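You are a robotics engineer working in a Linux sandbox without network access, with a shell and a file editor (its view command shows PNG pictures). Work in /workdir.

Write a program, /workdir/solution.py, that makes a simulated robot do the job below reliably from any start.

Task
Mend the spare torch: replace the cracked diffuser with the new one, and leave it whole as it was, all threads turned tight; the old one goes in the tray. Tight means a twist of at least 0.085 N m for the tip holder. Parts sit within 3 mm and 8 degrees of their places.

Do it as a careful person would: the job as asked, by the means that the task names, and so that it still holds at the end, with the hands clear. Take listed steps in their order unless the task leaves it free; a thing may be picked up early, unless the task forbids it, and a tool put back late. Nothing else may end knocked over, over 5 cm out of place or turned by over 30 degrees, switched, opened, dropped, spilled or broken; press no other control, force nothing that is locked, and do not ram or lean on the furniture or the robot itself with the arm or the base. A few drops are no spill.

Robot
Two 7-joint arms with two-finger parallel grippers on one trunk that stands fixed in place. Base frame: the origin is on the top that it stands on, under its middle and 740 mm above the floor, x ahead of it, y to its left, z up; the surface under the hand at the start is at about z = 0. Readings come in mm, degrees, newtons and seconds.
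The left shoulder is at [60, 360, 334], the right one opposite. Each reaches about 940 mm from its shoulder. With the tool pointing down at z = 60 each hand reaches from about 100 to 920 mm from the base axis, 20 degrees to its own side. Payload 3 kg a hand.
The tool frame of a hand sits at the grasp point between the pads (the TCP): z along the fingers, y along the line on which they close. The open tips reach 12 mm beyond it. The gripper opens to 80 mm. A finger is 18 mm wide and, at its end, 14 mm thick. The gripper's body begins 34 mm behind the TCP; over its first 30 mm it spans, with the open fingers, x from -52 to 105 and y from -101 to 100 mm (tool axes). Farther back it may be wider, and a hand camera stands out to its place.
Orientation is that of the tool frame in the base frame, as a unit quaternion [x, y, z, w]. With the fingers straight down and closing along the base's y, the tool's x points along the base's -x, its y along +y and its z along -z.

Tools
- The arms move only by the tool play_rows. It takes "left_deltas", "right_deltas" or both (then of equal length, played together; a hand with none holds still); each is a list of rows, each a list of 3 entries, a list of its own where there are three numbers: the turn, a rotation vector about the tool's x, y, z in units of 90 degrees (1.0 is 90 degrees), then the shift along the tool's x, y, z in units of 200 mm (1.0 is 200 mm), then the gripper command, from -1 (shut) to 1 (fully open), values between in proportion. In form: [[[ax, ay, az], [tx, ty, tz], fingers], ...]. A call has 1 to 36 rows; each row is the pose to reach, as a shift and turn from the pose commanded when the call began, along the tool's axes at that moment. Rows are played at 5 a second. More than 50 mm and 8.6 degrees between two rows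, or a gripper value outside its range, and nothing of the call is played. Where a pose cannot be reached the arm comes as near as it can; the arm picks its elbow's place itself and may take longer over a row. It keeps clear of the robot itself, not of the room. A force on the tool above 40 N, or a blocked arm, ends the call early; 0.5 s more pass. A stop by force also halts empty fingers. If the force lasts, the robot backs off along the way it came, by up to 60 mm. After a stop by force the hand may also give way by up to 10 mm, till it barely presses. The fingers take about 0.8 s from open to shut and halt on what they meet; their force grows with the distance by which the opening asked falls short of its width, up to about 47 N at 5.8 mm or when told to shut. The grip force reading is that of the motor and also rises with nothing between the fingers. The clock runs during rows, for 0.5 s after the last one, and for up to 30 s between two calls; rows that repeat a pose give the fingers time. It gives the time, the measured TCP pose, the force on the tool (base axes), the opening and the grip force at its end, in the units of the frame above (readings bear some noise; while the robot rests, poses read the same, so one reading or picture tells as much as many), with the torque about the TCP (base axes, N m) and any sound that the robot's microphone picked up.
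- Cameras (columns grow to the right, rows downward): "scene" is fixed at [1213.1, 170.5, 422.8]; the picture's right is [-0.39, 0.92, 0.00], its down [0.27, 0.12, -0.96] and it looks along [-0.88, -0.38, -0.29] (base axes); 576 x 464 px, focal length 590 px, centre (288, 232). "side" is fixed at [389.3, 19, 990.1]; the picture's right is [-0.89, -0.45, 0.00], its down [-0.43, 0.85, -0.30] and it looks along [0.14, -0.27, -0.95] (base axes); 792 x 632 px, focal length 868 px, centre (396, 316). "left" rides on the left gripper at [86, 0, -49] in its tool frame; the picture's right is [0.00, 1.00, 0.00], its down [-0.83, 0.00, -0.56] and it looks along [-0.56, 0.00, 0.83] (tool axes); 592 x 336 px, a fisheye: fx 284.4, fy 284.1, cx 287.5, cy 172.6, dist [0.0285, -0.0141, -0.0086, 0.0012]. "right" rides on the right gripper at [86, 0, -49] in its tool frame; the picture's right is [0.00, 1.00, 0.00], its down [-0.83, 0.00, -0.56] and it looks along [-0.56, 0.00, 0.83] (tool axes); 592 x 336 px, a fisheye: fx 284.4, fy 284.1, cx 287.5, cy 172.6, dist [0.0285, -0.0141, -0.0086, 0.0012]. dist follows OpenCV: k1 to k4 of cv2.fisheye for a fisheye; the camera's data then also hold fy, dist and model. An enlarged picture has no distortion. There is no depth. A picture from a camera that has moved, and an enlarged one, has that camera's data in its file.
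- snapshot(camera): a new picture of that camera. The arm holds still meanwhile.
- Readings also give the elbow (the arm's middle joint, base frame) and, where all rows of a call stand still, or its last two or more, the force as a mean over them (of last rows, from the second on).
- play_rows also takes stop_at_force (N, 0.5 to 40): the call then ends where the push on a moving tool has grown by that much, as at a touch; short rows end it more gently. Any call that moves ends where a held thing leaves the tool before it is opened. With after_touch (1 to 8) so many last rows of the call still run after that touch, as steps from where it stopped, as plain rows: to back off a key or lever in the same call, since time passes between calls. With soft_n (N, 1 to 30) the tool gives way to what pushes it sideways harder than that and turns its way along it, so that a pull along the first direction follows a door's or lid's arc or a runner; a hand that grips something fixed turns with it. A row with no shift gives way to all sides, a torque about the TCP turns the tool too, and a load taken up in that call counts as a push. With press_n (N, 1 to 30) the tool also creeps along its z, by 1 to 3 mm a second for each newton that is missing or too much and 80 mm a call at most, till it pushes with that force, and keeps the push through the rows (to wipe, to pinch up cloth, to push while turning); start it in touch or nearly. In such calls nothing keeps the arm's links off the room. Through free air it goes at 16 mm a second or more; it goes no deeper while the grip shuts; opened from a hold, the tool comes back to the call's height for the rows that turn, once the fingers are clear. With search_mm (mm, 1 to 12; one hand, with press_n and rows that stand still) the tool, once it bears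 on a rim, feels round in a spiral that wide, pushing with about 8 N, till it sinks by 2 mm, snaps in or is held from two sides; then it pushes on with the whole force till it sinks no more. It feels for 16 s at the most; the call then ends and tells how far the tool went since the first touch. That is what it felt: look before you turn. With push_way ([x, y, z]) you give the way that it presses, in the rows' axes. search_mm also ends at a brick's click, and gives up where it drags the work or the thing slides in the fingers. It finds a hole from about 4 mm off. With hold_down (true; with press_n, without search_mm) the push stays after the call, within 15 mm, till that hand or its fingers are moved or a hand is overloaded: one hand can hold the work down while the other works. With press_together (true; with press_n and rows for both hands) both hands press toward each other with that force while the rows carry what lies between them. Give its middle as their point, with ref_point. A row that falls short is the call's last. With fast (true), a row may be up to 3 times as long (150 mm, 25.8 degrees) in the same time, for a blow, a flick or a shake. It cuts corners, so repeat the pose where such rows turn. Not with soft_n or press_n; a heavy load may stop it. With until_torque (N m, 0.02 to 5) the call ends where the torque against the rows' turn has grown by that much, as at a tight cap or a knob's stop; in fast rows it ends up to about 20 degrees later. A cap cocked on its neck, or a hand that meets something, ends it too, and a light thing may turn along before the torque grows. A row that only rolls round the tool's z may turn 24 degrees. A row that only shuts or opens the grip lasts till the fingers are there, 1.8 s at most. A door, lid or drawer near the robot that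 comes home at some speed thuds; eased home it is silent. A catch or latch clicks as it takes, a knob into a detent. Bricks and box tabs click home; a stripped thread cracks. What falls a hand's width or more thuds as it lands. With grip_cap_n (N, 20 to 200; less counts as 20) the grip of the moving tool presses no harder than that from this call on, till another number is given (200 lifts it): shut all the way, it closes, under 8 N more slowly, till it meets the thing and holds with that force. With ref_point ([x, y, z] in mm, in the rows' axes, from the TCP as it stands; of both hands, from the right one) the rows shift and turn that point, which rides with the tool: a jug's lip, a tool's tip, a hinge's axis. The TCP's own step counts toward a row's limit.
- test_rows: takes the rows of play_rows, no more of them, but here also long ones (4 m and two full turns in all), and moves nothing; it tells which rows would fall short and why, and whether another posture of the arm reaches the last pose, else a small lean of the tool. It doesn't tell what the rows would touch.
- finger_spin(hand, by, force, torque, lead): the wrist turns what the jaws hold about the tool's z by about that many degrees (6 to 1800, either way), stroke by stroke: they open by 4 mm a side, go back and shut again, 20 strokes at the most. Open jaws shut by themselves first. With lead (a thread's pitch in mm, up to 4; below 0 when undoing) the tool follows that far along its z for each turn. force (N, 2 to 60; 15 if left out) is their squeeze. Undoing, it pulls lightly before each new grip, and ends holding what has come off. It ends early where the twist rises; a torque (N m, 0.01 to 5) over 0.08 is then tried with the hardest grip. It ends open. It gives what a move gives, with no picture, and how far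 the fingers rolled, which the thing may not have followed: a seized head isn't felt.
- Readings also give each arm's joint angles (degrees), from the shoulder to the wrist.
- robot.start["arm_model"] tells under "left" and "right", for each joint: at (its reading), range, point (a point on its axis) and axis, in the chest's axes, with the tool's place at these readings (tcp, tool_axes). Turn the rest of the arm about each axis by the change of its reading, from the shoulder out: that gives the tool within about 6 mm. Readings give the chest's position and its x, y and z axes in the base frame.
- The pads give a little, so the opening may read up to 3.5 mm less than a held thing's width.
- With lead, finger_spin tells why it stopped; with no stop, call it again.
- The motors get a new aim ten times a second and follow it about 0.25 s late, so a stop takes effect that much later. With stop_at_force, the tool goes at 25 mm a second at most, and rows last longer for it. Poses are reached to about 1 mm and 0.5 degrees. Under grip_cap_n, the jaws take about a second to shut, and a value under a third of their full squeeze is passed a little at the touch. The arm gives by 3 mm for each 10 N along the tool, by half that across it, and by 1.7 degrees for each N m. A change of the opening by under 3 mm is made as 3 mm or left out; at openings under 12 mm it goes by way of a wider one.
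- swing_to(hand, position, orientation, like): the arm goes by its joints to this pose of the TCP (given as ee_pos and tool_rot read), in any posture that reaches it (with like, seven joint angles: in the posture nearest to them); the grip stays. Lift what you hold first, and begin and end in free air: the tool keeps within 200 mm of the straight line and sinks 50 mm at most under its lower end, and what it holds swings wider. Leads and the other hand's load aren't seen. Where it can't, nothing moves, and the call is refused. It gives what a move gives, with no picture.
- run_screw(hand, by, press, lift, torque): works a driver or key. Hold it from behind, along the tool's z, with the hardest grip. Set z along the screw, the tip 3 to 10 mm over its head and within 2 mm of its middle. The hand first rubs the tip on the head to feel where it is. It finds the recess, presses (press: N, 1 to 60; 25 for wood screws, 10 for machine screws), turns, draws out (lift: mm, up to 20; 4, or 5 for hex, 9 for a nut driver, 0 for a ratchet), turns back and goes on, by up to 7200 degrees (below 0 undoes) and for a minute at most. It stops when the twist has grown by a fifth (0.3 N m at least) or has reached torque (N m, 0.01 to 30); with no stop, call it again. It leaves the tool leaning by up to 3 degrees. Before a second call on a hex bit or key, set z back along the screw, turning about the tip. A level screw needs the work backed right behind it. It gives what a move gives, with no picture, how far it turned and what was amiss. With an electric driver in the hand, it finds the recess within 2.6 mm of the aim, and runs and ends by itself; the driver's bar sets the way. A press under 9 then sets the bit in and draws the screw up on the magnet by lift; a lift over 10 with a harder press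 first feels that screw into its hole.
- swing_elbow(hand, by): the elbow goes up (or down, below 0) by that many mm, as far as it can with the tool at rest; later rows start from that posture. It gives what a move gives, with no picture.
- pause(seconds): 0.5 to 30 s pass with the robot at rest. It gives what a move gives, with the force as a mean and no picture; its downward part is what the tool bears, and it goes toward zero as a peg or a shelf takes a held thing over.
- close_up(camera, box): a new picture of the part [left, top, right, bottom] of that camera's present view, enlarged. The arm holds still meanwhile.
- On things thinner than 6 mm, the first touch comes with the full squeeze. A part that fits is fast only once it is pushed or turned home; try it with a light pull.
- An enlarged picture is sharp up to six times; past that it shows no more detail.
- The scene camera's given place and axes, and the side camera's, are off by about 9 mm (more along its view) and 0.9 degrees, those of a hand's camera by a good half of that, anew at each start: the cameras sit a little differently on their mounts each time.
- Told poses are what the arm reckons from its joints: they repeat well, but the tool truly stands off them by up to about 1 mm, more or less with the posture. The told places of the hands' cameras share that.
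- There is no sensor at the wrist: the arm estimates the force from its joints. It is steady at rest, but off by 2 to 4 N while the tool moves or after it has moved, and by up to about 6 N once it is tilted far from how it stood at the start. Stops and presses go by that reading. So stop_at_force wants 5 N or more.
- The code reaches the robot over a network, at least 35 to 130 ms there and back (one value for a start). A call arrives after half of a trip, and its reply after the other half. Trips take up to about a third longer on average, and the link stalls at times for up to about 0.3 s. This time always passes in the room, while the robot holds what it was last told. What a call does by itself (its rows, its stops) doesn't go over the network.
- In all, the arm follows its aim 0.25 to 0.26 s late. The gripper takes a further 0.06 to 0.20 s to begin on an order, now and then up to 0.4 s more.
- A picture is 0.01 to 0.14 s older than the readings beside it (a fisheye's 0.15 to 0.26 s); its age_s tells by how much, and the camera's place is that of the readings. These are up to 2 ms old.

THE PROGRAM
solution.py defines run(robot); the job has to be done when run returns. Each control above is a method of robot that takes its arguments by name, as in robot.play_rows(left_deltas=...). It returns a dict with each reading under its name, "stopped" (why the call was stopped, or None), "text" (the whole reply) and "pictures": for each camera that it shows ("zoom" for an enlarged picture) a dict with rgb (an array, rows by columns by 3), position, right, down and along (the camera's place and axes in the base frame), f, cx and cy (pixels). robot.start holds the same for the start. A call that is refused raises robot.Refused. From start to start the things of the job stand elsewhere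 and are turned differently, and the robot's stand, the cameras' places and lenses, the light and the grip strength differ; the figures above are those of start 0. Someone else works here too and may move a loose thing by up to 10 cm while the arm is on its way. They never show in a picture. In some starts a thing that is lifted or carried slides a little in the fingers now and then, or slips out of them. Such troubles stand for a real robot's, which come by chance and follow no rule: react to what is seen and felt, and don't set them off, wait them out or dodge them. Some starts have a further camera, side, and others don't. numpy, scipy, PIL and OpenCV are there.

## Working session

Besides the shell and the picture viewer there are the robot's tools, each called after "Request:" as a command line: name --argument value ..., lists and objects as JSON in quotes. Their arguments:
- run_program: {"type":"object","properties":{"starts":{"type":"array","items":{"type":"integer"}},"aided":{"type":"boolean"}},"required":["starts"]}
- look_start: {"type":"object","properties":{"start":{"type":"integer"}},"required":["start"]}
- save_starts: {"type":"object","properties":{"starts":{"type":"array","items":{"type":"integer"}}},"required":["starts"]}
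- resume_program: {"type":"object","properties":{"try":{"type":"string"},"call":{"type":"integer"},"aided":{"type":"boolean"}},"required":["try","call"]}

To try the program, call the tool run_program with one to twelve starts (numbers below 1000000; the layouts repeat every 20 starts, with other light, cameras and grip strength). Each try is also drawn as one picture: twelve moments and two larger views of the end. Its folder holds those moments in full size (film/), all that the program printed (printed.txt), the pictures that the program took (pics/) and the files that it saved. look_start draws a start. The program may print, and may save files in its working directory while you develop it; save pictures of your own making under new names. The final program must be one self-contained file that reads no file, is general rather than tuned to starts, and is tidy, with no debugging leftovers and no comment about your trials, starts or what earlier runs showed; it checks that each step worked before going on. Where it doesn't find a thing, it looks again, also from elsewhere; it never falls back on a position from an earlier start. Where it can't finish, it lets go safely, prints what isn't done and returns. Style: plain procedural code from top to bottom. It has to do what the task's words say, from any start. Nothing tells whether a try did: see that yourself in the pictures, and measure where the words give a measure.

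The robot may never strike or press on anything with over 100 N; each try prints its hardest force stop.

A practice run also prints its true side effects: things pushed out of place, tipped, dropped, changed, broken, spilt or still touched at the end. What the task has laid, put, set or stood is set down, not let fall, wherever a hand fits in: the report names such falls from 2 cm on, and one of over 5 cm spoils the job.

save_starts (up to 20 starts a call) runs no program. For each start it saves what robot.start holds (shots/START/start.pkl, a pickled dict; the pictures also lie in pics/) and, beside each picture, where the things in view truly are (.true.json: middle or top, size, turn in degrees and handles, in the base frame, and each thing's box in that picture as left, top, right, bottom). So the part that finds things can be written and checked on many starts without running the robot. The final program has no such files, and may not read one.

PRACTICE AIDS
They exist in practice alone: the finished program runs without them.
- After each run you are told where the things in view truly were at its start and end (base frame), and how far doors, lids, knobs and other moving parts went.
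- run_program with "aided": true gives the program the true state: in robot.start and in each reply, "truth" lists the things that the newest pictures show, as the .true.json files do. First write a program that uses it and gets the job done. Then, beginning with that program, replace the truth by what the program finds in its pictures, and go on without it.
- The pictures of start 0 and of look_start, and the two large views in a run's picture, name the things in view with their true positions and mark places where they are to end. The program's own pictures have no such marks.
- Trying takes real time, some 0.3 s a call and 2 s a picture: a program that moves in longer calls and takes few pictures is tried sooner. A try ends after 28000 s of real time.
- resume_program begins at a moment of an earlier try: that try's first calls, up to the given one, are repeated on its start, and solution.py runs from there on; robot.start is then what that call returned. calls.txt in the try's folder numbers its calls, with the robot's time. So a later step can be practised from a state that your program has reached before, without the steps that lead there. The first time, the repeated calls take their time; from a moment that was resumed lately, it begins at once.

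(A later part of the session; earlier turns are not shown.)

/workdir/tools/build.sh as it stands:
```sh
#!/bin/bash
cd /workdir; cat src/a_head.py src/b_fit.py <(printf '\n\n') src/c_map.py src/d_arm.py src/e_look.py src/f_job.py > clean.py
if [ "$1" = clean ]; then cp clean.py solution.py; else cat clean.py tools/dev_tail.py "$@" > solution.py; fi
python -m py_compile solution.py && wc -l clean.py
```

```bash
cd /workdir && tools/build.sh clean && awk 'length>120' clean.py; cat src/d_arm.py src/e_look.py
```

```text
1241 clean.py


def attitude(yaw, tilt=0):
    return turn(yaw * UP) @ np.diag([-1., 1, -1]) @ turn([0, tilt, 0])


def note(reply):
    """Takes the readings from a reply, and notices when the held part has gone."""
    frame = Rotation.from_quat(reply['left_tool_rot']).as_matrix()
    joints = reply['left_joint angles']
    rough = joints[6] - joints[0] - joints[2]
    yaw = np.degrees(np.arctan2(-frame[0, 1], frame[1, 1]))
    arm.update(place=np.array(reply['left_ee_pos'], float), frame=frame, gap=reply['left_opening'],
               yaw=rough + (yaw - rough + 180) % 360 - 180,
               tilt=np.degrees(np.arctan2(frame[2, 0], -frame[2, 2])))
    arm['snapped'] |= 'snap' in reply['text']
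    if arm['holds'] and arm['gap'] < 3:
        part, arm['holds'] = arm['holds'], None
        world['poses'][part] = (arm['place'] * [1, 1, 0], np.eye(3))
        raise Setback(f"the {PARTS[part]['name']} slipped out of the fingers")
    return reply


def row(rotation=(0, 0, 0), shift=(0, 0, 0)):
    return [[float(a) / 90 for a in rotation], [float(a) / 200 for a in shift], arm['opening'] / 40 - 1]


def play(robot, rows, **options):
    return note(robot.play_rows(left_deltas=rows, **options))


def set_fingers(robot, opening, **options):
    arm['opening'] = float(min(opening, 80))
    play(robot, [row()] * 2, **options)


def hand_pose():
    return np.array([*arm['place'], arm['yaw'], arm['tilt']])


def rows_through(poses):
    """Rows that take the hand through the poses, each given as (x, y, z, yaw, tilt)."""
    turns = Rotation.from_matrix([arm['frame'].T @ attitude(*pose[3:]) for pose in poses]).as_rotvec(degrees=True)
    return [row(rotation, (pose[:3] - arm['place']) @ arm['frame']) for rotation, pose in zip(turns, poses)]


def within_reach(spot, height):
    """The place at that height over the spot, drawn in as far as a hand that points straight down needs."""
    limit = REACH - 0.25 * max(height - 180, 0)
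    return np.array([*SHOULDER + (spot - SHOULDER) * min(1, limit / np.linalg.norm(spot - SHOULDER)), height])


def route(place, yaw, tilt, count):
    """Poses on the way to this one, so many to a leg: a leaning hand straightens up for a wide turn."""
    start, end = hand_pose(), np.array([*place, yaw, tilt])
    bends = [[*within_reach(pose[:2], pose[2]), pose[3], 0] for pose in (start, end)
             if abs(pose[4]) > 12 and abs(yaw - arm['yaw']) > 30]
    return np.vstack([np.linspace(a, b, count + 1)[1:] for a, b in itertools.pairwise([start, *bends, end])])


def move(robot, place, yaw=None, tilt=None, step=30, **options):
    """Goes straight to the pose. With stop_at_force it tells whether a touch ended the move."""
    yaw = arm['yaw'] if yaw is None else yaw
    tilt = arm['tilt asked'] = arm['tilt asked'] if tilt is None else tilt
    while True:
        start, end = hand_pose(), np.array([*place, yaw, tilt])
        count = int(max(np.linalg.norm(place - arm['place']) / step, abs(end - start)[3:].sum() / 6.5)) + 1
        poses = np.linspace(start, end, count + 1)[1:27]
        reply = play(robot, rows_through([*poses, poses[-1]]), **options)
        if reply['stopped'] and 'stop_at_force' in options:
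            return True
        if 'out of reach' in reply['text']:
            play(robot, rows_through(np.linspace(hand_pose(), start, len(poses) + 1)))
            arm['tilt asked'] = start[4]
            raise Setback('the arm cannot reach there')
        if reply['stopped'] or np.linalg.norm(poses[-1, :3] - arm['place']) > 10:
            raise Setback('the hand did not get where it was sent')
        if count <= 26:
            return False


def lower(robot, place, beyond, step):
    """Feels its way down to so far beyond the place, and tells how far above the place it ended."""
    move(robot, place - beyond * UP, step=step, stop_at_force=7)
    if arm['place'][2] > place[2] + 4:
        move(robot, arm['place'] + 6 * UP)
        move(robot, place - beyond * UP, step=2, stop_at_force=8)
    return arm['place'][2] - place[2]


def reachable(robot, place, yaw, tilt):
    """Whether the hand gets to the pose without folding the wrist or overstretching the arm."""
    distance = np.linalg.norm(place[:2] - SHOULDER)
    outward = attitude(yaw, tilt)[:2, 2] @ (place[:2] - SHOULDER) / distance
    if abs(tilt) < 12 and distance < REACH:
        return True
    if outward > 0.45 or distance - 220 * outward > REACH + 25:
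        return False
    return 'fall short' not in robot.test_rows(left_deltas=rows_through(route(place, yaw, tilt, 10)))['text']


def box_points(box, gap):
    """Points on the faces of a box."""
    ranges = [np.linspace(low, high, int((high - low) / gap) + 2) for low, high in box]
    points = np.array(list(itertools.product(*ranges)))
    return points[((points == points.min(0)) | (points == points.max(0))).any(1)]


@functools.cache
def hand_points(opening):
    half = opening / 2
    finger = np.vstack([box_points(((-9, 9), (half, half + 14), (-10, 12)), 6),
                        box_points(((-10, 10), (half + 10, half + 30), (-34, -16)), 8)])
    return np.vstack([finger, finger * [1, -1, 1]] + [box_points(box, 10) for box in HAND_BOXES])


def obstacles(without=None, torch=True):
    """Height maps of all that is in the way, widened by 0, 4, ... 20 mm."""
    heights = world['heights'].copy()
    if world['tray'] is not None:
        heights[within(world['tray'], GRID)] = TRAY_TOP
        heights[within(world['tray'], GRID, -5)] = TRAY_FLOOR
    posts = [(world['torch'], 14, PARTS['holder']['over'])] if torch else []
    for part, pose in world['poses'].items():
        if pose is not None and part not in (without, arm['holds']) and (torch or not on_torch(pose)):
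            radius, axis = PARTS[part]['radius'], pose[1][:, 2]
            for point in pose[0] + np.linspace(0, PARTS[part]['length'], 6)[:, None] * axis:
                posts.append((point[:2], radius + 1, point[2] + radius * np.hypot(*axis[:2])))
    for spot, radius, top in posts:
        near = np.linalg.norm(GRID - spot, axis=-1) <= radius
        heights[near] = np.maximum(heights[near], top)
    return np.array([cv2.dilate(heights + (heights > 0) * np.float32(margin / 2), disc(margin))
                     for margin in range(0, 21, 4)])


def clearance(maps, points):
    """How far (up to 20 mm) the points keep from the obstacles; below 0, how deep they cut in."""
    i, j = np.clip(((points[:, :2] - GRID[0, 0]) / CELL).round().astype(int), 0, np.array(GRID.shape[:2]) - 1).T
    depths = (maps[:, i, j] - points[:, 2]).max(1)
    return -depths[0] if depths[0] > 0 else 4.0 * ((depths <= 0).sum() - 1)


def yaw_choices(place, first=0, every=15):
    """The yaws first + n * every that the wrist can take above this place, the easiest first."""
    middle = np.degrees(np.arctan2(place[1] - SHOULDER[1], place[0] - SHOULDER[0]))
    yaws = first % every + np.arange(-360, 360, every)
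    return sorted(yaws[abs(yaws - middle) <= 145], key=lambda yaw: abs(yaw + 90))


def travel(robot, place, yaw, tilt=0):
    """Goes up, across and down to the pose, as high as the things on the way ask for."""
    maps, points = obstacles(), hand_points(arm['gap'])
    if arm['holds']:
        facts, (foot, frame) = PARTS[arm['holds']], arm['grip']
        size = (-facts['radius'], facts['radius'])
        points = np.vstack([points, foot + box_points((size, size, (-22, facts['length'])), 8) @ frame.T])
    sweep = np.vstack([points @ attitude(*pose[3:]).T + [*pose[:2], 0]
                       for pose in (hand_pose(), *route(place, yaw, tilt, 24))])
    ceiling = 180 + 4 * max(REACH - np.linalg.norm(place[:2] - SHOULDER), 0)
    height = max(min(arm['place'][2], ceiling), place[2])
    while height < 480 and clearance(maps, sweep + height * UP) < 8:
        height += 10
    if abs(height - arm['place'][2]) > 3:
        move(robot, np.array([*arm['place'][:2], height]), step=20)
    for pose in route(place, yaw, tilt, 1):
        move(robot, np.array([*pose[:2], height]), *pose[3:])
    if clearance(maps, points @ attitude(yaw, tilt).T + place) < 4:
        if move(robot, place, yaw, tilt, step=4, stop_at_force=8):
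            raise Setback('the hand met something on its way down')
    elif height > place[2] + 1:
        move(robot, place, yaw, tilt, step=20)


def as_view(picture):
    """A picture in balanced colours with its camera's place and axes, corrected for how the camera really sits."""
    rgb = np.minimum(picture['rgb'] * world['balance'] + 0.5, 255).astype(np.uint8)
    axes = np.array([picture['right'], picture['down'], picture['along']], float).T
    tool, mount = axes @ CAMERA_AXES.T, world['mount']
    return {'rgb': rgb, 'tool': tool, 'axes': turn(tool @ mount[3:]) @ axes,
            'eye': arm['place'] + tool @ (CAMERA_PLACE + mount[:3]),
            'focal': np.array([picture['f'], picture.get('fy', picture['f'])]),
            'centre': np.array([picture['cx'], picture['cy']]),
            'dist': picture['dist'] if picture.get('model') == 'fisheye' else None}


def snapshot(robot):
    note(robot.pause(seconds=0.5))
    return as_view(robot.snapshot(camera='left')['pictures']['left'])


def close_up(robot, point, reach):
    """An enlarged picture of what lies within reach of the point."""
    note(robot.pause(seconds=0.5))
    right, down, along = (arm['frame'] @ CAMERA_AXES).T
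    wide = as_view({**robot.start['pictures']['left'], 'right': right, 'down': down, 'along': along})
    half = wide['focal'][0] * reach / np.linalg.norm(point - wide['eye'])
    size = np.array(wide['rgb'].shape[1::-1])
    middle = np.clip(project(wide, point), 10, size - 10)
    box = [*np.maximum(middle - half, 0), *np.minimum(middle + half, size)]
    view = as_view(robot.close_up(camera='left', box=[float(edge) for edge in box])['pictures']['zoom'])
    view['pixels_per_mm'] = view['focal'][0] / ((point - view['eye']) @ view['axes'][:, 2])
    return view


def park_right_arm(robot):
    """Draws the right hand back and up, out of the left arm's way."""
    frame = Rotation.from_quat(robot.start['right_tool_rot']).as_matrix()
    shift = (np.array([600, -390, 480]) - robot.start['right_ee_pos']) @ frame
    count = int(np.linalg.norm(shift) / 35) + 1
    robot.play_rows(right_deltas=[[[0, 0, 0], (shift * k / count / 200).tolist(), 1] for k in range(1, count + 1)])


def look_for_torch(robot):
    """Looks over the table from high up, from one place after another, till the torch shows."""
    for x, y, yaw in ((450, 80, -90), (450, -80, -90), (620, 60, -90), (400, 200, 0), (500, -200, 0)):
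        move(robot, np.array([x, y, 350.]), yaw, 0)
        world['balance'] *= white_balance(snapshot(robot)['rgb'])
        found = find_torch(snapshot(robot))
        if found:
            world['plate'], world['torch'] = found
            return
    raise Unfinished('the torch was not found')


def calibrate_camera(robot):
    """Sights the nozzle's mouth from several poses, and solves for the camera's mount and the torch."""
    length, seat = PARTS['nozzle']['length'], PARTS['nozzle']['seat']
    sightings = []
    for yaw, aside, height in ((-90, 0, 250), (-180, 0, 170), (-90, 0, 170), (0, 0, 170),
                               (-90, 40, 180), (-90, -40, 180), (-135, 0, 200), (-45, 0, 200)):
        foot = np.array([*world['torch'], seat])
        move(robot, foot + [aside, 0, height - seat], yaw, 0)
        span = 18 if sightings else 27
        view = close_up(robot, foot + length * UP, span + 14)
        (foot, frame), match = fit_part('mouth', [view], (foot, np.eye(3)), foot + length * UP,
                                        (span, span, 13.5, 0, 0, 0), (1, 1, 1, 1, 1, 0))
        if match > 0.75:
            top = foot + length * frame[:, 2]
            tool = view['tool']
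            sightings.append((arm['place'], tool, (top - view['eye']) @ tool, frame[:, 2] @ tool))
            world['torch'] = top[:2] if len(sightings) == 1 else world['torch']
        if len(sightings) == 6:
            break
    if len(sightings) < 5:
        raise Unfinished('the nozzle could not be measured')

    def misses(guess):
        shift, skew, top = guess[:3], turn(guess[3:6]), [*guess[6:], seat + length]
        offsets = [place + tool @ (CAMERA_PLACE + shift + skew @ ray) - top for place, tool, ray, _ in sightings]
        leans = [np.degrees(tool @ skew @ axis)[:2] for _, tool, _, axis in sightings]
        return np.concatenate([*offsets, *leans, 0.1 * guess[3:6]])

    solved = least_squares(misses, [0, 0, 0, 0, 0, 0, *world['torch']], loss='soft_l1', f_scale=0.5)
    if np.median(abs(solved.fun)) > 0.6:
        raise Unfinished('the sightings of the nozzle do not agree')
    world['mount'], world['torch'] = solved.x[:6], solved.x[6:]
    for part in ('nozzle', 'holder', 'old'):
        world['poses'][part] = (np.array([*world['torch'], PARTS[part]['seat']]), np.eye(3))


def overviews(robot, around):
    """Wide pictures of the table, each from another side."""
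    for x, y, yaw in ((-30, 110, -90), (120, -20, -90), (-110, 0, 0), (60, 60, -180), (-120, -60, -90)):
        move(robot, np.array([*arm['place'][:2], max(arm['place'][2], 250)]))
        move(robot, np.array([around[0] + x, around[1] + y, 330]), yaw, 0)
        yield snapshot(robot)


def survey(robot):
    """Maps the table, and finds the tray and the likeliest place of the new diffuser."""
    views = []
    for view in overviews(robot, world['torch']):
        views.append(view)
        world['plate'] = find_box(view, 'blue', PLATE_TOP, PLATE_SIZE) or world['plate']
        world['tray'] = world['tray'] or find_box(view, 'red', 0.7 * TRAY_TOP, TRAY_SIZE)
        if len(views) > 1 and world['tray']:
            break
    else:
        raise Unfinished('the tray was not found')
    world['free'], world['heights'] = map_table(views, world['plate'], world['torch'], world['tray'])
    found = sorted((entry for view in views for entry in part_candidates(view, 'new', world['torch'])),
                   key=lambda entry: entry[0])
    if found:
        world['poses']['new'] = (np.array([*found[0][1], 0]), np.eye(3))


def on_torch(pose):
    return pose[0][2] > 45 and np.linalg.norm(pose[0][:2] - world['torch']) < 12


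def standing(pose):
    return pose[1][2, 2] > 0.94


def lying(pose):
    return abs(pose[1][2, 2]) < 0.3


def middle_of(part, pose):
    return pose[0] + PARTS[part]['length'] / 2 * pose[1][:, 2]


def reversed_pose(part, pose):
    return pose[0] + PARTS[part]['length'] * pose[1][:, 2], pose[1] * [-1, 1, -1]


def floor_at(spot):
    if within(world['tray'], spot, -3):
        return TRAY_FLOOR
    return PLATE_TOP if within(world['plate'], spot) else 0


def look_on_torch(robot, part):
    """The part's likeliest pose on the torch, and how well it matched."""
    facts, spin = PARTS[part], part == 'holder'
    pose = (np.array([*world['torch'], facts['seat'] + 4.5]), np.eye(3))
    arm['opening'] = 2 * facts['radius'] + 18
    travel(robot, np.array([*world['torch'], 175 if part == 'nozzle' else 160]), -90)
    centre = middle_of(part, pose) + 15 * UP * (part == 'nozzle')
    view = close_up(robot, centre, 0.35 * facts['length'] + 16)
    upright, match = fit_part(part, [view], pose, centre, (0, 0, 7.5, 0, 0, 30 * spin), (0.1, 0.1, 1, 0, 0, spin))
    if match < 0.85:
        pose = (pose[0] + 6 * UP, pose[1])
        askew, other = fit_part(part, [view], pose, centre, (3, 3, 13.5, 8, 8, 30 * spin), (1, 1, 1, 1, 1, spin))
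        if other > match + 0.1 and on_torch(askew) and askew[0][2] > facts['seat'] - 2:
            return askew, other
    return upright, match * (upright[0][2] > facts['seat'] - 2)


def look_on_table(robot, part, spot):
    """The part's likeliest pose, standing or fallen, near that spot, and how well it matched."""
    facts, spin, floor = PARTS[part], part == 'holder', floor_at(spot)
    arm['opening'] = 2 * facts['radius'] + 18
    yaw, reach = yaw_choices(spot)[0], 0.55 * facts['length'] + 28
    travel(robot, within_reach(spot, 165), yaw)
    pose = (np.array([*spot, floor]), np.eye(3))
    centre = middle_of(part, pose)
    views = [close_up(robot, centre, reach)]
    upright, match = fit_part(part, views, pose, centre, (18, 18, 0, 0, 0, 30 * spin), (1, 1, 0, 0, 0, spin))
    if match > 0.75:
        return upright, match
    travel(robot, within_reach(spot, 165), yaw + 90)
    views.insert(0, close_up(robot, (centre + pose[0]) / 2, reach))
    fits = [fit_part(part, views, end, middle_of(part, end), (4.5, 3, 6, 8, 8, 30 * spin), (1, 1, 1, 1, 1, spin))
            for fallen in fallen_poses(part, views, spot, floor) for end in (fallen, reversed_pose(part, fallen))]
    fits.append(fit_part(part, views, upright, centre, (9, 9, 12, 0, 0, 30 * spin), (1, 1, 1, 0, 0, spin)))
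    return max(fits, key=lambda fit: fit[1])


def look_again(robot, part, pose):
    """The part's pose on the table, measured anew from close by."""
    centre = middle_of(part, pose)
    view = close_up(robot, centre + 15 * UP * (part == 'nozzle' and standing(pose)), 0.4 * PARTS[part]['length'] + 18)
    if standing(pose):
        pose, match = fit_part(part, [view], pose, centre, (6, 6, 0, 0, 0, 0), (1, 1, 0, 0, 0, part == 'holder'))
    else:
        match = fit_part(part, [view], pose, centre, (0,) * 6, (0.1,) * 6)[1] + 0.15
    if match < FAIR_MATCH:
        raise Setback(f"the {PARTS[part]['name']} is no longer where it was")
    return pose


def open_to_view(spot):
    """Whether the hand can hover by the spot: in reach, clear of the right arm, and not above a tall thing."""
    left, right = np.linalg.norm(spot - [SHOULDER, SHOULDER * [1, -1]], axis=1)
    return left < REACH + 90 and right > 260 and clearance(obstacles(torch=False), np.array([[*spot, 50]])) >= 0


def sightings_of(robot, part):
    """Looks for the part: where it was last, then at all that resembles it from several sides."""
    last = world['poses'][part]
    near = world['torch'] if last is None else middle_of(part, last)[:2]
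    by_torch = np.linalg.norm(near - world['torch']) < 30
    if last is not None:
        yield look_on_torch(robot, part) if by_torch else look_on_table(robot, part, near)
    world['poses'][part] = None
    ruled_out = [middle_of(other, pose)[:2] for other, pose in world['poses'].items()
                 if pose is not None and not on_torch(pose)]
    for view in overviews(robot, world['torch']):
        spots = [spot for rank, spot in part_candidates(view, part, near) if rank < 650 and open_to_view(spot)
                 and all(np.linalg.norm(spot - other) > 15 for other in ruled_out)]
        note(robot.swing_elbow(hand='left', by=100))
        for spot in spots[:3]:
            try:
                pose, match = look_on_table(robot, part, spot)
                if match < 0.35:
                    ruled_out.append(spot)
                yield pose, match
            except Setback as setback:
                recover(robot, setback)
    yield look_on_torch(robot, part)


def locate(robot, part):
    """The part's pose, from the first clear sighting or else from the best one."""
    pose, match = None, FAIR_MATCH
    for sighting in sightings_of(robot, part):
        if sighting[1] > match:
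            pose, match = sighting
        if match > CLEAR_MATCH:
            break
    if pose is None:
        raise Unfinished(f"the {PARTS[part]['name']} was not found")
    world['poses'][part] = pose
    return pose


def look_in_hand(robot):
    """Measures how the held part sits in the fingers, and tells how far its foot has moved."""
    part, (foot, frame) = arm['holds'], arm['grip']
    length, spin = PARTS[part]['length'], part == 'holder'
    centre = foot + min(0.4 * length, 30) * frame[:, 2]
    view = close_up(robot, arm['place'] + arm['frame'] @ centre, 0.4 * length + 22)
    tool, place = view['tool'], arm['place']
    pose = (place + tool @ foot, tool @ frame)
    slide = min(0.55 * length, 27)
    best, match = fit_part(part, [view], pose, place, (0, 1.5, slide, 0, 0, 30 * spin), (0.1, 1, 1, 0.2, 0, spin))
    if match < 0.8:
        turned, other = fit_part(part, [view], pose, place, (4.5, 0, slide, 0, 32, 16 * spin), (1, 1, 1, 0.3, 1, spin))
        if other > match + 0.08:
            best, match = turned, other
    if match < 0.4:
        return np.inf
    arm['grip'] = ((best[0] - place) @ tool, tool.T @ best[1])
    return np.linalg.norm(arm['grip'][0] - foot)
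```

```bash
cd /workdir && cat src/b_fit.py src/c_map.py
```

```text
def unit(v):
    return v / np.maximum(np.linalg.norm(v, axis=-1, keepdims=True), 1e-9)


def turn(degrees):
    """Rotation matrices from rotation vectors given in degrees."""
    return Rotation.from_rotvec(np.radians(degrees)).as_matrix()


def project(view, points):
    """Pixel positions of points given in the base frame."""
    x, y, z = np.moveaxis((points - view['eye']) @ view['axes'], -1, 0)
    if view['dist'] is None:
        scale = 1 / np.maximum(z, 1e-3)
    else:
        radius = np.hypot(x, y) + 1e-9
        angle = np.minimum(np.arctan2(radius, z), 1.4)
        scale = angle * np.polyval([*view['dist'][::-1], 1], angle ** 2) / radius
    return np.stack([x * scale, y * scale], -1) * view['focal'] + view['centre']


def sample(image, pixels):
    """Interpolated image values at the pixels, and which of these lie in the picture."""
    height, width = image.shape[:2]
    flat = pixels.reshape(-1, 2).astype(np.float32)
    padded = np.resize(flat, (len(flat) // 1024 + 1, 1024, 2))
    values = cv2.remap(image, padded, None, cv2.INTER_LINEAR, borderMode=cv2.BORDER_REPLICATE)
    values = values.reshape(-1, *image.shape[2:])[:len(flat)]
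    inside = ((pixels >= 1) & (pixels <= [width - 2, height - 2])).all(-1)
    return values.reshape(pixels.shape[:-1] + image.shape[2:]), inside


def ramp(value, low, high):
    return np.clip((value - low) / (high - low), 0, 1)


def log_colours(rgb):
    return np.moveaxis(np.log(cv2.GaussianBlur(rgb.astype(np.float32), (0, 0), 0.8) + 3), -1, 0)


def white_balance(rgb):
    """The gains that give the green mat in this picture its plain colour, whatever the light."""
    r, g, b = log_colours(rgb)
    green = rgb[(2 * g - r - b > 0.27) & (g > r + 0.05) & (g > 3.5)]
    return MAT_COLOUR / np.median(green, 0) if len(green) > 10000 else np.ones(3)


def colour_map(rgb, colour):
    """How much each pixel looks like the named colour, from 0 to 1."""
    r, g, b = log_colours(rgb)
    if colour == 'mat':
        return ramp(g - np.maximum(r, b), 0.05, 0.13) * ramp(g - b, 0.75, 0.6)
    if colour == 'blue':
        return ramp(b - r, 0.14, 0.28) * ramp(b - g, -0.03, 0.07)
    red = ramp(r - g, 0.7, 0.9) * ramp(g - b, 0.45, 0.3)
    if colour == 'red':
        return red
    if colour == 'copper':
        return ramp(r - b, 0.3, 0.6) * ramp(g - b, 0.1, 0.3) * ramp(r - g, -0.25, -0.1) * (1 - red)
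    if colour == 'brown':
        return ramp(r - g, -0.02, 0.08) * ramp(r - g, 0.6, 0.45) * ramp(g, 4.8, 4.5)
    neutral = ramp(abs(r - g), 0.18, 0.1) * ramp(abs(b - g), 0.28, 0.18)
    return neutral * (ramp(g, 4.8, 5.0) if colour == 'paper' else ramp(g, 3.8, 4.15))


def round_part(profile, bores, hexagon=(0, 0)):
    """Edge samples of a turned part: its flanks, its rims and the edges of a hexagonal foot.

    profile holds (height, radius) from the bottom up, bores the bore radii of the bottom and
    top faces (None: no such face), hexagon the foot's height and half its width across flats.
    A fixed edge is a point, its tangent, its outward way and the normals of its two faces.
    """
    up = np.array([0., 0., 1.])
    flanks, fixed = [], []
    hex_height, half = hexagon
    for (h0, r0), (h1, r1) in zip(profile, profile[1:]):
        for share in (np.arange(int((h1 - h0) / 1.5)) + 0.5) / max(int((h1 - h0) / 1.5), 1):
            flanks += [(h0 + share * (h1 - h0), r0 + share * (r1 - r0), (r1 - r0) / (h1 - h0), side)
                       for side in (-1, 1)]
    for (height, radius), bore, face in zip((profile[0], profile[-1]), bores, (-up, up)):
        for angle in np.linspace(0, 360, 0 if bore is None else int(4 * radius), endpoint=False):
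            out, along = turn(angle * up)[:, :2].T
            fixed.append((radius * out + height * up, along, out + face, out, face))
            if bore:
                fixed.append((bore * out + height * up, along, face - out, face, face))
    for angle in range(30, 390, 60) if hex_height else ():
        out, along = turn(angle * up)[:, :2].T
        beside = turn((angle + 60) * up)[:, 0]
        for share in np.linspace(0.12, 0.88, 6):
            spot = half * (out + (2 * share - 1) * along / 3 ** 0.5)
            fixed.append((spot, along, out - up, out, -up))
            fixed.append((spot + hex_height * up, along, out + up, out, out))
            fixed.append((half * (out + along / 3 ** 0.5) + share * hex_height * up, up,
                          out + beside, out, beside))
    return {'flanks': np.array(flanks).T, 'fixed': np.array(fixed).transpose(1, 0, 2)}


def outline(part, feet, frames, eye, every=1):
    """Edge points (every so many), their outward normals and their visibility for many poses of a part."""
    eyes = np.einsum('nij,ni->nj', frames, eye - feet)
    height, radius, slope, side = SHAPES[part]['flanks'][:, ::every | 1]
    cosine = (radius + slope * (eyes[:, 2:] - height)) / (np.hypot(eyes[:, :1], eyes[:, 1:2]) + 1e-6)
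    angle = np.arctan2(eyes[:, 1:2], eyes[:, :1]) + side * np.arccos(np.clip(cosine, -1, 1))
    x, y, one = np.cos(angle), np.sin(angle), np.ones_like(angle)
    spots, tangents, outward, face_a, face_b = SHAPES[part]['fixed'][:, ::every | 1]
    rays = eyes[:, None] - spots
    across = np.cross(tangents, rays)
    across *= np.sign((across * outward).sum(-1, keepdims=True))
    points = np.concatenate([np.stack([radius * x, radius * y, height * one], -1), spots + 0 * rays], 1)
    normals = unit(np.concatenate([np.stack([x, y, -slope * one], -1), across], 1))
    facing = np.maximum((unit(rays) * face_a).sum(-1), (unit(rays) * face_b).sum(-1)) > 0.03
    back = frames.transpose(0, 2, 1)
    return points @ back + feet[:, None], normals @ back, np.concatenate([abs(cosine) < 0.95, facing], 1)


def nearest_on_axis(pose, point):
    foot, frame = pose
    return foot + (point - foot) @ frame[:, 2] * frame[:, 2]


def displaced(pose, pivot, steps):
    """The pose after each step: shifts along the part's own axes, and turns about the pivot."""
    foot, frame = pose
    pivot = nearest_on_axis(pose, pivot)
    frames = frame @ turn(steps[:, 3:])
    slide = (foot - pivot) @ frame[:, 2] + steps[:, 2:3]
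    return pivot + steps[:, :2] @ frame[:, :2].T + slide * frames[:, :, 2], frames


def smoothed(view, part, blur):
    """Log colours, blurred by so many mm, with the nearness of the part's colour as a fourth channel."""
    scale = view['pixels_per_mm']
    likeness = cv2.GaussianBlur(colour_map(view['rgb'], PARTS[part]['colour']), (0, 0), 0.3 * scale)
    likeness = cv2.dilate(likeness, cv2.getStructuringElement(cv2.MORPH_ELLIPSE, (2 * int(scale) + 3,) * 2))
    layers = np.dstack([np.log(view['rgb'].astype(np.float32) + 20), likeness])
    return cv2.GaussianBlur(layers, (0, 0), max(blur * scale, 0.6))


def edge_support(inner, outer):
    contrast = np.linalg.norm(inner[..., :3] - outer[..., :3], axis=-1)
    return contrast / (contrast + 0.15) * (0.15 + 0.85 * inner[..., 3])


def pose_scores(part, view, feet, frames, spacing):
    """How well each pose's outline lies on the picture's edges, on a grid of poses that far apart."""
    image, scores = smoothed(view, part, 0.4 * spacing), []
    for chunk in np.array_split(np.arange(len(feet)), len(feet) // 1500 + 1):
        points, normals, visible = outline(part, feet[chunk], frames[chunk], view['eye'], int(spacing ** 2 / 2))
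        inner, inside = sample(image, project(view, points - spacing / 1.5 * normals))
        outer, _ = sample(image, project(view, points + spacing / 1.5 * normals))
        scores.append(((edge_support(inner, outer) - 0.2) * visible * inside).sum(1))
    return np.concatenate(scores)


def coarse_poses(part, view, pose, pivot, spans, count=14):
    """The best distinct poses on a grid within the spans (three shifts, three turns)."""
    pitch = np.array([1.5] * 3 + [min(8, 300 / PARTS[part]['length'])] * 3)
    ranges = [np.arange(-(span // gap), span // gap + 1) * gap for span, gap in zip(spans, pitch)]
    steps = np.array(list(itertools.product(*ranges)))
    ranked = steps[np.argsort(-pose_scores(part, view, *displaced(pose, pivot, steps), 1.5))]
    best = [np.zeros(6)]
    while len(ranked) and len(best) < count:
        best.append(ranked[0])
        ranked = ranked[abs((ranked - ranked[0]) / pitch).max(1) > 2.5]
    feet, frames = displaced(pose, pivot, np.array(best))
    return list(zip(feet, frames))


def fallen_poses(part, views, spot, floor):
    """The likeliest rough poses of a part that has fallen near the spot: one lying, one leaning."""
    length, radius = PARTS[part]['length'], PARTS[part]['radius']
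    spacing = 1.5 + length / 35
    shifts = np.arange(-10, 11) * spacing
    for rises in ((-9, 0) if part == 'holder' else (0,), (9, 18, 30, 45, 60)):
        x, y, heading, rise = np.array(list(itertools.product(shifts, shifts, range(0, 360, 9), rises))).T
        frames = turn(heading[:, None] * UP) @ turn((90 - rise)[:, None] * [0, 1, 0])
        heights = floor + radius * np.cos(np.radians(rise)) + length / 2 * np.sin(np.radians(rise))
        feet = np.stack([spot[0] + x, spot[1] + y, heights], 1) - length / 2 * frames[:, :, 2]
        best = sum(pose_scores(part, view, feet, frames, spacing) for view in views).argmax()
        yield feet[best], frames[best]


def edge_offsets(part, view, image, pose, reach):
    """For each visible edge point: its index, normal, distance to the picture's edge, and strength."""
    points, normals, visible = (a[0] for a in outline(part, pose[0][None], pose[1][None], view['eye']))
    offsets = np.arange(-reach - 0.3, reach + 0.31, 0.05)
    lines = points[:, None] + offsets[:, None] * normals[:, None]
    tangents = unit(np.cross(normals, view['eye'] - points))[:, None]
    values, inside = sample(image, project(view, np.array([lines + d * tangents for d in (-.5, -.25, 0, .25, .5)])))
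    values, inside = values.mean(0), inside.all(0)
    offsets = offsets[6:-6]
    slope = np.linalg.norm(values[:, 8:-4, :3] - values[:, 4:-8, :3], axis=-1)
    support = edge_support(values[:, :-12], values[:, 12:])
    best = np.argmax(slope * (0.15 + values[:, :-12, 3]) * (1 - 0.5 * (offsets / reach) ** 2), 1)
    index = np.flatnonzero(visible & inside.all(1))
    return index, points[index], normals[index], offsets[best[index]], support[index, best[index]]


def refine_pose(part, views, images, pose, pivot, freedom):
    """Draws the model's edges onto the pictures' edges. Gives the pose and the share that matched.

    Flanks that a pose hides by pointing at the camera count as doubtful, so that hiding them does not pay.
    """
    for reach in (1.6, 1.6, 1.2, 0.8, 0.5, 0.5):
        found = [edge_offsets(part, view, image, pose, reach)[1:] for view, image in zip(views, images)]
        points, normals, offsets, support = (np.concatenate(column) for column in zip(*found))
        if len(points) < 20:
            return pose, 0.0
        levers = np.radians(np.cross(points - nearest_on_axis(pose, pivot), normals))
        slopes = np.hstack([normals @ pose[1], levers @ pose[1]]) * freedom
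        step, weights = np.zeros(6), support
        for _ in range(6):
            step = np.linalg.solve(slopes.T * weights @ slopes + 0.02 * np.eye(6), slopes.T * weights @ offsets)
            misses = offsets - slopes @ step
            weights = support / (1 + (misses / (0.25 * reach)) ** 2)
        feet, frames = displaced(pose, pivot, (step * freedom)[None])
        pose = feet[0], frames[0]
    flanks = SHAPES[part]['flanks'].shape[1]
    end_on = sum((~outline(part, feet, frames, view['eye'])[2][0, :flanks]).sum() for view in views)
    matched = ramp(abs(misses), 0.35, 0.05) * ramp(support, 0.1, 0.3)
    return pose, float((matched.sum() + 0.4 * end_on) / (len(matched) + end_on))


def fit_part(part, views, pose, pivot, spans, freedom):
    """Searches round the pose in the first view, then refines in all. Gives pose and match."""
    images = [smoothed(view, part, 0.1) for view in views]
    fits = [refine_pose(part, views, images, start, pivot, np.array(freedom, float))
            for start in coarse_poses(part, views[0], pose, pivot, spans)]
    return max(fits, key=lambda fit: fit[1])


SHAPES = {
    'nozzle': round_part([(0, 12.5), (60, 12.5), (84, 10)], (11, 8)),
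    'mouth': round_part([(82, 10.2), (84, 10)], (None, 8)),
    'holder': round_part([(18, 4), (33, 4), (40, 2.2)], (None, 0), hexagon=(12, 7)),
    'old': round_part([(0, 9), (24, 9)], (4.5, 4.5)),
    'new': round_part([(0, 9), (24, 9)], (4.5, 4.5)),
}
def top_view(view, colour, height):
    """A picture's likeness to a colour, laid onto the grid at that height."""
    points = np.dstack([GRID, np.full(GRID.shape[:2], height)])
    values, inside = sample(colour_map(view['rgb'], colour), project(view, points))
    return values * inside * (unit(points - view['eye']) @ view['axes'][:, 2] > 0.4)


def disc(radius):
    return cv2.getStructuringElement(cv2.MORPH_ELLIPSE, (2 * int(radius / CELL) + 1,) * 2)


def distance_to(mask):
    return CELL * cv2.distanceTransform((~mask).astype(np.uint8), cv2.DIST_L2, 5)


def patches(likeness, bridge, smallest, largest):
    """Masks of the connected patches with an area (mm2) in the given range."""
    mask = cv2.morphologyEx((likeness > 0.5).astype(np.uint8), cv2.MORPH_CLOSE, disc(bridge))
    _, labels, stats, _ = cv2.connectedComponentsWithStats(mask)
    areas = stats[:, cv2.CC_STAT_AREA] * CELL ** 2
    return [labels == k for k in range(1, len(areas)) if smallest <= areas[k] <= largest]


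def mat_around(mask, mat):
    """The share of mat in a band round the patch."""
    mask = mask.astype(np.uint8)
    return mat[cv2.dilate(mask, disc(14)) > cv2.dilate(mask, disc(6))].mean()


def bounding_box(mask):
    """Middle, unit axes (the long one first) and sizes of the smallest rectangle round a patch."""
    middle, sizes, angle = cv2.minAreaRect(GRID[mask].astype(np.float32))
    axes = turn([0, 0, angle])[:2, :2].T
    order = np.argsort(sizes)[::-1]
    return np.array(middle), axes[order], np.array(sizes)[order]


def within(box, points, margin=0):
    middle, axes, sizes = box
    return (abs((points - middle) @ axes.T) <= sizes / 2 + margin).all(-1)


def find_box(view, colour, height, sizes):
    """The patch of that colour and size which lies on the mat, or None."""
    mat, found = top_view(view, 'mat', height), []
    for mask in patches(top_view(view, colour, height), 16, 0.5 * np.prod(sizes), 1.6 * np.prod(sizes)):
        box = bounding_box(mask)
        found.append((mat_around(mask, mat) - abs(np.log(box[2] / sizes)).sum(), box))
    score, box = max(found, key=lambda entry: entry[0], default=(0, None))
    return box if score > 0.1 else None


def find_torch(view):
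    """The blue plate's box and the place of the copper nozzle above it, or None."""
    plate = find_box(view, 'blue', PLATE_TOP, PLATE_SIZE)
    if plate is None:
        return None
    heights = PARTS['nozzle']['seat'] + np.linspace(0, PARTS['nozzle']['length'], 8)
    copper = np.mean([top_view(view, 'copper', height) for height in heights], 0)
    copper = cv2.GaussianBlur(copper, (0, 0), 8 / CELL) * within(plate, GRID, 5)
    return (plate, GRID.reshape(-1, 2)[copper.argmax()]) if copper.max() > 0.4 else None


def part_candidates(view, part, near):
    """Patches that may be the part, each as (rank, spot on the table), the likeliest first."""
    area = 2 * PARTS[part]['radius'] * PARTS[part]['length']
    mat, found = top_view(view, 'mat', 0), []
    for mask in patches(top_view(view, PARTS[part]['colour'], 0) * (1 - mat), 3, 0.2 * area, 3.5 * area):
        spot = GRID[mask].mean(0)
        spot += (view['eye'][:2] - spot) * PARTS[part]['length'] / 3 / view['eye'][2]
        found.append((np.linalg.norm(spot - near) + 400 * (1 - mat_around(mask, mat)), spot))
    return sorted(found, key=lambda entry: entry[0])


def map_table(views, plate, torch, tray):
    """The free mat, and how high the things on the table may be, the tray and loose parts aside.

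    A thing is taken to rise steeply from the edge that faces the torch, as a propped-up leaflet does.
    """
    free = (np.max([top_view(view, 'mat', 0) for view in views], 0) > 0.5).astype(np.uint8)
    free = cv2.morphologyEx(cv2.morphologyEx(free, cv2.MORPH_OPEN, disc(4)), cv2.MORPH_CLOSE, disc(4))
    free = max(patches(free, 0, 0, np.inf), key=np.sum)
    paper = np.min([top_view(view, 'paper', 0) for view in views], 0) > 0.5
    paper = cv2.morphologyEx(paper.astype(np.uint8), cv2.MORPH_OPEN, disc(8)) > 0
    taken = ~free & (within(bounding_box(free), GRID, -12) | paper) & ~within(tray, GRID, 12)
    taken = np.any(patches(taken, 0, 900, np.inf), 0)
    taken = (taken & ~within(plate, GRID, 8)).T.astype(np.float32)
    rays = [sample(taken, (GRID + d * unit(torch - GRID) - GRID[0, 0]) / CELL)[0] > 0.5 for d in range(0, 170, 4)]
    heights = rays[0] * (4 + 1.6 * 4 * np.cumprod(rays, 0).sum(0))
    heights[within(plate, GRID, 2)] = PLATE_TOP
    along = plate[1][0] * np.sign(plate[1][0] @ (plate[0] - torch))
    for distance, size, top in NECK_AND_CLAMP:
        heights[within((torch + distance * along, plate[1], size), GRID)] = top
    return free, heights.astype(np.float32)
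```

Request:
run_program --starts '[44,45,46,47,48,49,50,51,52,53,54,55]'

```text
start 44: the program ran to its end; ended at 553 s after 222 calls; force stops 0; side effects: none; picture: runs/042_start44/film.png
truly, at the start (base frame, mm): diffuser middle [435.0, -167.0, 12.0], turned -71.0 degrees; tip holder middle [425.0, -90.0, 116.0], turned -180.0 degrees; gas nozzle middle [425.0, -90.0, 96.0], turned -180.0 degrees; scrap tray top [655.0, -40.0, 4.0], turned -180.0 degrees; leaflet middle [522.0, -354.0, 133.0], turned 163.0 degrees; tray middle [655.0, -40.0, 12.0], turned -180.0 degrees; ladybird middle [799.0, 7.0, 10.0], turned -100.0 degrees; mouse middle [802.0, -89.0, 11.0], turned -95.0 degrees; napkin ring middle [890.0, 12.0, 10.0], turned -180.0 degrees
truly, at the end (base frame, mm): diffuser middle [425.0, -90.0, 84.0], turned -49.0 degrees; tip holder middle [425.0, -90.0, 116.0], turned 154.0 degrees; gas nozzle middle [425.0, -90.0, 96.0], turned 179.0 degrees; cracked diffuser middle [654.0, -39.0, 16.0], turned -161.0 degrees; scrap tray top [655.0, -40.0, 4.0], turned -180.0 degrees; leaflet middle [522.0, -354.0, 133.0], turned 163.0 degrees; tray middle [655.0, -40.0, 12.0], turned -180.0 degrees
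The torch is mended.

start 45: the program ran to its end; ended at 556 s after 221 calls; force stops 0; side effects: none; picture: runs/042_start45/film.png
truly, at the start (base frame, mm): diffuser middle [394.0, 12.0, 12.0], turned -121.0 degrees; tip holder middle [425.0, -90.0, 116.0], turned -180.0 degrees; gas nozzle middle [425.0, -90.0, 96.0], turned -180.0 degrees; scrap tray top [655.0, -40.0, 4.0], turned -180.0 degrees; leaflet middle [358.0, -260.0, 133.0], turned 177.0 degrees
truly, at the end (base frame, mm): diffuser middle [425.0, -89.0, 84.0], turned -122.0 degrees; tip holder middle [425.0, -90.0, 116.0], turned 139.0 degrees; gas nozzle middle [426.0, -90.0, 96.0], turned -179.0 degrees; cracked diffuser middle [652.0, -40.0, 16.0], turned 180.0 degrees; scrap tray top [655.0, -40.0, 4.0], turned -180.0 degrees; leaflet middle [358.0, -260.0, 133.0], turned 177.0 degrees; tray middle [655.0, -40.0, 12.0], turned -180.0 degrees
The torch is mended.

start 46: the program ran to its end; ended at 565 s after 222 calls; force stops 0; side effects: none; picture: runs/042_start46/film.png
truly, at the start (base frame, mm): diffuser middle [392.0, 81.0, 12.0], turned -175.0 degrees; tip holder middle [425.0, -90.0, 116.0], turned -180.0 degrees; gas nozzle middle [425.0, -90.0, 96.0], turned -180.0 degrees; scrap tray top [655.0, -40.0, 4.0], turned -180.0 degrees; leaflet middle [387.0, -353.0, 133.0], turned 177.0 degrees; tray middle [655.0, -40.0, 12.0], turned -180.0 degrees
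truly, at the end (base frame, mm): diffuser middle [425.0, -90.0, 84.0], turned -176.0 degrees; tip holder middle [425.0, -90.0, 116.0], turned 155.0 degrees; gas nozzle middle [425.0, -90.0, 96.0], turned 110.0 degrees; cracked diffuser middle [654.0, -39.0, 16.0], turned -180.0 degrees; scrap tray top [655.0, -40.0, 4.0], turned -180.0 degrees; leaflet middle [387.0, -353.0, 133.0], turned 177.0 degrees; tray middle [655.0, -40.0, 12.0], turned -180.0 degrees
The torch is mended.

start 47: the program ran to its end; ended at 558 s after 220 calls; force stops 0; side effects: none; picture: runs/042_start47/film.png
truly, at the start (base frame, mm): diffuser middle [365.0, -138.0, 12.0], turned 124.0 degrees; tip holder middle [425.0, -90.0, 116.0], turned -180.0 degrees; gas nozzle middle [425.0, -90.0, 96.0], turned -180.0 degrees; scrap tray top [655.0, -40.0, 4.0], turned -180.0 degrees; leaflet middle [579.0, -413.0, 133.0], turned 180.0 degrees; tray middle [655.0, -40.0, 12.0], turned -180.0 degrees; ladybird middle [799.0, 7.0, 10.0], turned -100.0 degrees; mouse middle [802.0, -89.0, 11.0], turned -95.0 degrees
truly, at the end (base frame, mm): diffuser middle [426.0, -90.0, 84.0], turned 33.0 degrees; tip holder middle [425.0, -90.0, 116.0], turned 156.0 degrees; gas nozzle middle [425.0, -91.0, 96.0], turned -180.0 degrees; cracked diffuser middle [655.0, -39.0, 16.0], turned 180.0 degrees; scrap tray top [655.0, -40.0, 4.0], turned -180.0 degrees; tray middle [655.0, -40.0, 12.0], turned -180.0 degrees; leaflet middle [579.0, -413.0, 133.0], turned 180.0 degrees
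The torch is mended.

start 48: the program ran to its end; ended at 581 s after 232 calls; force stops 0; side effects: none; picture: runs/042_start48/film.png
truly, at the start (base frame, mm): diffuser middle [436.0, 35.0, 12.0], turned 149.0 degrees; tip holder middle [425.0, -40.0, 116.0], turned -180.0 degrees; gas nozzle middle [425.0, -40.0, 96.0], turned -180.0 degrees; scrap tray top [655.0, 10.0, 4.0], turned -180.0 degrees; leaflet middle [483.0, -330.0, 133.0], turned 168.0 degrees; tray middle [655.0, 10.0, 12.0], turned -180.0 degrees
truly, at the end (base frame, mm): diffuser middle [425.0, -40.0, 84.0], turned 147.0 degrees; tip holder middle [425.0, -40.0, 116.0], turned 154.0 degrees; gas nozzle middle [425.0, -41.0, 96.0], turned 180.0 degrees; cracked diffuser middle [656.0, 12.0, 16.0], turned -180.0 degrees; scrap tray top [655.0, 10.0, 4.0], turned -180.0 degrees; leaflet middle [483.0, -330.0, 133.0], turned 168.0 degrees; tray middle [655.0, 10.0, 12.0], turned -180.0 degrees
The torch is mended.

start 49: the program ran to its end; ended at 585 s after 232 calls; force stops 0; side effects: none; picture: runs/042_start49/film.png
truly, at the start (base frame, mm): diffuser middle [474.0, 109.0, 12.0], turned -81.0 degrees; tip holder middle [475.0, -40.0, 116.0], turned -180.0 degrees; gas nozzle middle [475.0, -40.0, 96.0], turned -180.0 degrees; scrap tray top [705.0, 10.0, 4.0], turned -180.0 degrees; leaflet middle [418.0, -243.0, 133.0], turned -167.0 degrees; wax tin middle [850.0, -130.0, 10.0], turned 180.0 degrees; tray middle [705.0, 10.0, 12.0], turned -180.0 degrees; mouse middle [852.0, -39.0, 11.0], turned -95.0 degrees; candleholder middle [940.0, -130.0, 10.0], turned -170.0 degrees
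truly, at the end (base frame, mm): diffuser middle [475.0, -40.0, 84.0], turned -78.0 degrees; tip holder middle [475.0, -40.0, 116.0], turned 154.0 degrees; gas nozzle middle [474.0, -41.0, 97.0], turned 178.0 degrees; cracked diffuser middle [705.0, 10.0, 16.0], turned -180.0 degrees; scrap tray top [705.0, 10.0, 4.0], turned -180.0 degrees; leaflet middle [418.0, -243.0, 133.0], turned -167.0 degrees; tray middle [705.0, 10.0, 12.0], turned -180.0 degrees
The torch is mended.

start 50: the program ran to its end; ended at 560 s after 222 calls; force stops 0; side effects: none; picture: runs/042_start50/film.png
truly, at the start (base frame, mm): diffuser middle [423.0, 55.0, 12.0], turned 114.0 degrees; tip holder middle [475.0, -40.0, 116.0], turned -180.0 degrees; gas nozzle middle [475.0, -40.0, 96.0], turned -180.0 degrees; scrap tray top [705.0, 10.0, 4.0], turned -180.0 degrees; leaflet middle [584.0, -229.0, 133.0], turned -179.0 degrees
truly, at the end (base frame, mm): diffuser middle [475.0, -40.0, 84.0], turned 113.0 degrees; tip holder middle [475.0, -40.0, 116.0], turned 156.0 degrees; gas nozzle middle [475.0, -41.0, 96.0], turned 180.0 degrees; cracked diffuser middle [704.0, 10.0, 16.0], turned 180.0 degrees; scrap tray top [705.0, 10.0, 4.0], turned -180.0 degrees; leaflet middle [584.0, -229.0, 133.0], turned -179.0 degrees; tray middle [705.0, 10.0, 12.0], turned -180.0 degrees
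The torch is mended.

start 51: the program ran to its end; ended at 556 s after 220 calls; force stops 0; side effects: none; picture: runs/042_start51/film.png
truly, at the start (base frame, mm): diffuser middle [351.0, 44.0, 12.0], turned 172.0 degrees; tip holder middle [425.0, -40.0, 116.0], turned -180.0 degrees; gas nozzle middle [425.0, -40.0, 96.0], turned -180.0 degrees; scrap tray top [655.0, 10.0, 4.0], turned -180.0 degrees; leaflet middle [408.0, -290.0, 133.0], turned 172.0 degrees
truly, at the end (base frame, mm): diffuser middle [425.0, -40.0, 84.0], turned 171.0 degrees; tip holder middle [425.0, -40.0, 116.0], turned 155.0 degrees; gas nozzle middle [425.0, -41.0, 96.0], turned 180.0 degrees; cracked diffuser middle [655.0, 11.0, 16.0], turned 180.0 degrees; scrap tray top [655.0, 10.0, 4.0], turned 180.0 degrees; leaflet middle [408.0, -290.0, 133.0], turned 172.0 degrees; tray middle [655.0, 10.0, 12.0], turned 180.0 degrees
The torch is mended.

start 52: the program ran to its end; ended at 568 s after 225 calls; force stops 0; side effects: none; picture: runs/042_start52/film.png
truly, at the start (base frame, mm): diffuser middle [465.0, -208.0, 12.0], turned -171.0 degrees; tip holder middle [425.0, -90.0, 116.0], turned -180.0 degrees; gas nozzle middle [425.0, -90.0, 96.0], turned -180.0 degrees; scrap tray top [655.0, -40.0, 4.0], turned -180.0 degrees; leaflet middle [512.0, -363.0, 133.0], turned -177.0 degrees; tray middle [655.0, -40.0, 12.0], turned -180.0 degrees; ladybird middle [799.0, 6.0, 10.0], turned -100.0 degrees; napkin ring middle [890.0, 11.0, 10.0], turned -180.0 degrees; mouse middle [802.0, -89.0, 11.0], turned -95.0 degrees
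truly, at the end (base frame, mm): diffuser middle [425.0, -90.0, 84.0], turned -157.0 degrees; tip holder middle [425.0, -90.0, 116.0], turned 154.0 degrees; gas nozzle middle [425.0, -91.0, 96.0], turned 180.0 degrees; cracked diffuser middle [654.0, -39.0, 16.0], turned 180.0 degrees; scrap tray top [655.0, -40.0, 4.0], turned 180.0 degrees; leaflet middle [512.0, -363.0, 133.0], turned -177.0 degrees; tray middle [655.0, -40.0, 12.0], turned 180.0 degrees
The torch is mended.

start 53: the program ran to its end; ended at 565 s after 223 calls; force stops 0; side effects: none; picture: runs/042_start53/film.png
truly, at the start (base frame, mm): diffuser middle [442.0, 57.0, 12.0], turned 10.0 degrees; tip holder middle [425.0, -90.0, 116.0], turned -180.0 degrees; gas nozzle middle [425.0, -90.0, 96.0], turned -180.0 degrees; scrap tray top [655.0, -40.0, 4.0], turned -180.0 degrees; leaflet middle [381.0, -322.0, 133.0], turned 169.0 degrees; ladybird middle [799.0, 6.0, 10.0], turned -100.0 degrees; tray middle [655.0, -40.0, 12.0], turned -180.0 degrees
truly, at the end (base frame, mm): diffuser middle [425.0, -90.0, 84.0], turned 9.0 degrees; tip holder middle [425.0, -90.0, 116.0], turned 156.0 degrees; gas nozzle middle [425.0, -91.0, 96.0], turned -180.0 degrees; cracked diffuser middle [655.0, -40.0, 16.0], turned 180.0 degrees; scrap tray top [655.0, -40.0, 4.0], turned -180.0 degrees; leaflet middle [381.0, -322.0, 133.0], turned 169.0 degrees; tray middle [655.0, -40.0, 12.0], turned -180.0 degrees
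The torch is mended.

start 54: the program ran to its end; ended at 548 s after 222 calls; force stops 0; side effects: none; picture: runs/042_start54/film.png
truly, at the start (base frame, mm): diffuser middle [338.0, -78.0, 12.0], turned -106.0 degrees; tip holder middle [425.0, -90.0, 116.0], turned -180.0 degrees; gas nozzle middle [425.0, -90.0, 96.0], turned -180.0 degrees; scrap tray top [655.0, -40.0, 4.0], turned -180.0 degrees; leaflet middle [463.0, -426.0, 133.0], turned -168.0 degrees; wax tin middle [800.0, -180.0, 10.0], turned 180.0 degrees; tray middle [655.0, -40.0, 12.0], turned -180.0 degrees
truly, at the end (base frame, mm): diffuser middle [425.0, -90.0, 84.0], turned -151.0 degrees; tip holder middle [425.0, -90.0, 116.0], turned 154.0 degrees; gas nozzle middle [425.0, -91.0, 96.0], turned 180.0 degrees; cracked diffuser middle [655.0, -40.0, 16.0], turned 179.0 degrees; scrap tray top [655.0, -40.0, 4.0], turned 180.0 degrees; tray middle [655.0, -40.0, 12.0], turned 180.0 degrees; leaflet middle [463.0, -426.0, 133.0], turned -168.0 degrees
The torch is mended.

start 55: the program ran to its end; ended at 560 s after 228 calls; force stops 0; side effects: none; picture: runs/042_start55/film.png
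truly, at the start (base frame, mm): diffuser middle [340.0, -126.0, 12.0], turned 117.0 degrees; tip holder middle [425.0, -140.0, 116.0], turned -180.0 degrees; gas nozzle middle [425.0, -140.0, 96.0], turned -180.0 degrees; scrap tray top [655.0, -90.0, 4.0], turned -180.0 degrees; leaflet middle [521.0, -346.0, 133.0], turned -178.0 degrees; tray middle [655.0, -90.0, 12.0], turned -180.0 degrees; ladybird middle [799.0, -44.0, 10.0], turned -100.0 degrees; mouse middle [802.0, -139.0, 11.0], turned -95.0 degrees
truly, at the end (base frame, mm): diffuser middle [425.0, -140.0, 84.0], turned 164.0 degrees; tip holder middle [425.0, -140.0, 116.0], turned 156.0 degrees; gas nozzle middle [425.0, -141.0, 96.0], turned 172.0 degrees; cracked diffuser middle [655.0, -91.0, 16.0], turned 180.0 degrees; scrap tray top [655.0, -90.0, 4.0], turned 180.0 degrees; leaflet middle [521.0, -346.0, 133.0], turned -178.0 degrees; tray middle [655.0, -90.0, 12.0], turned 180.0 degrees
The torch is mended.
```

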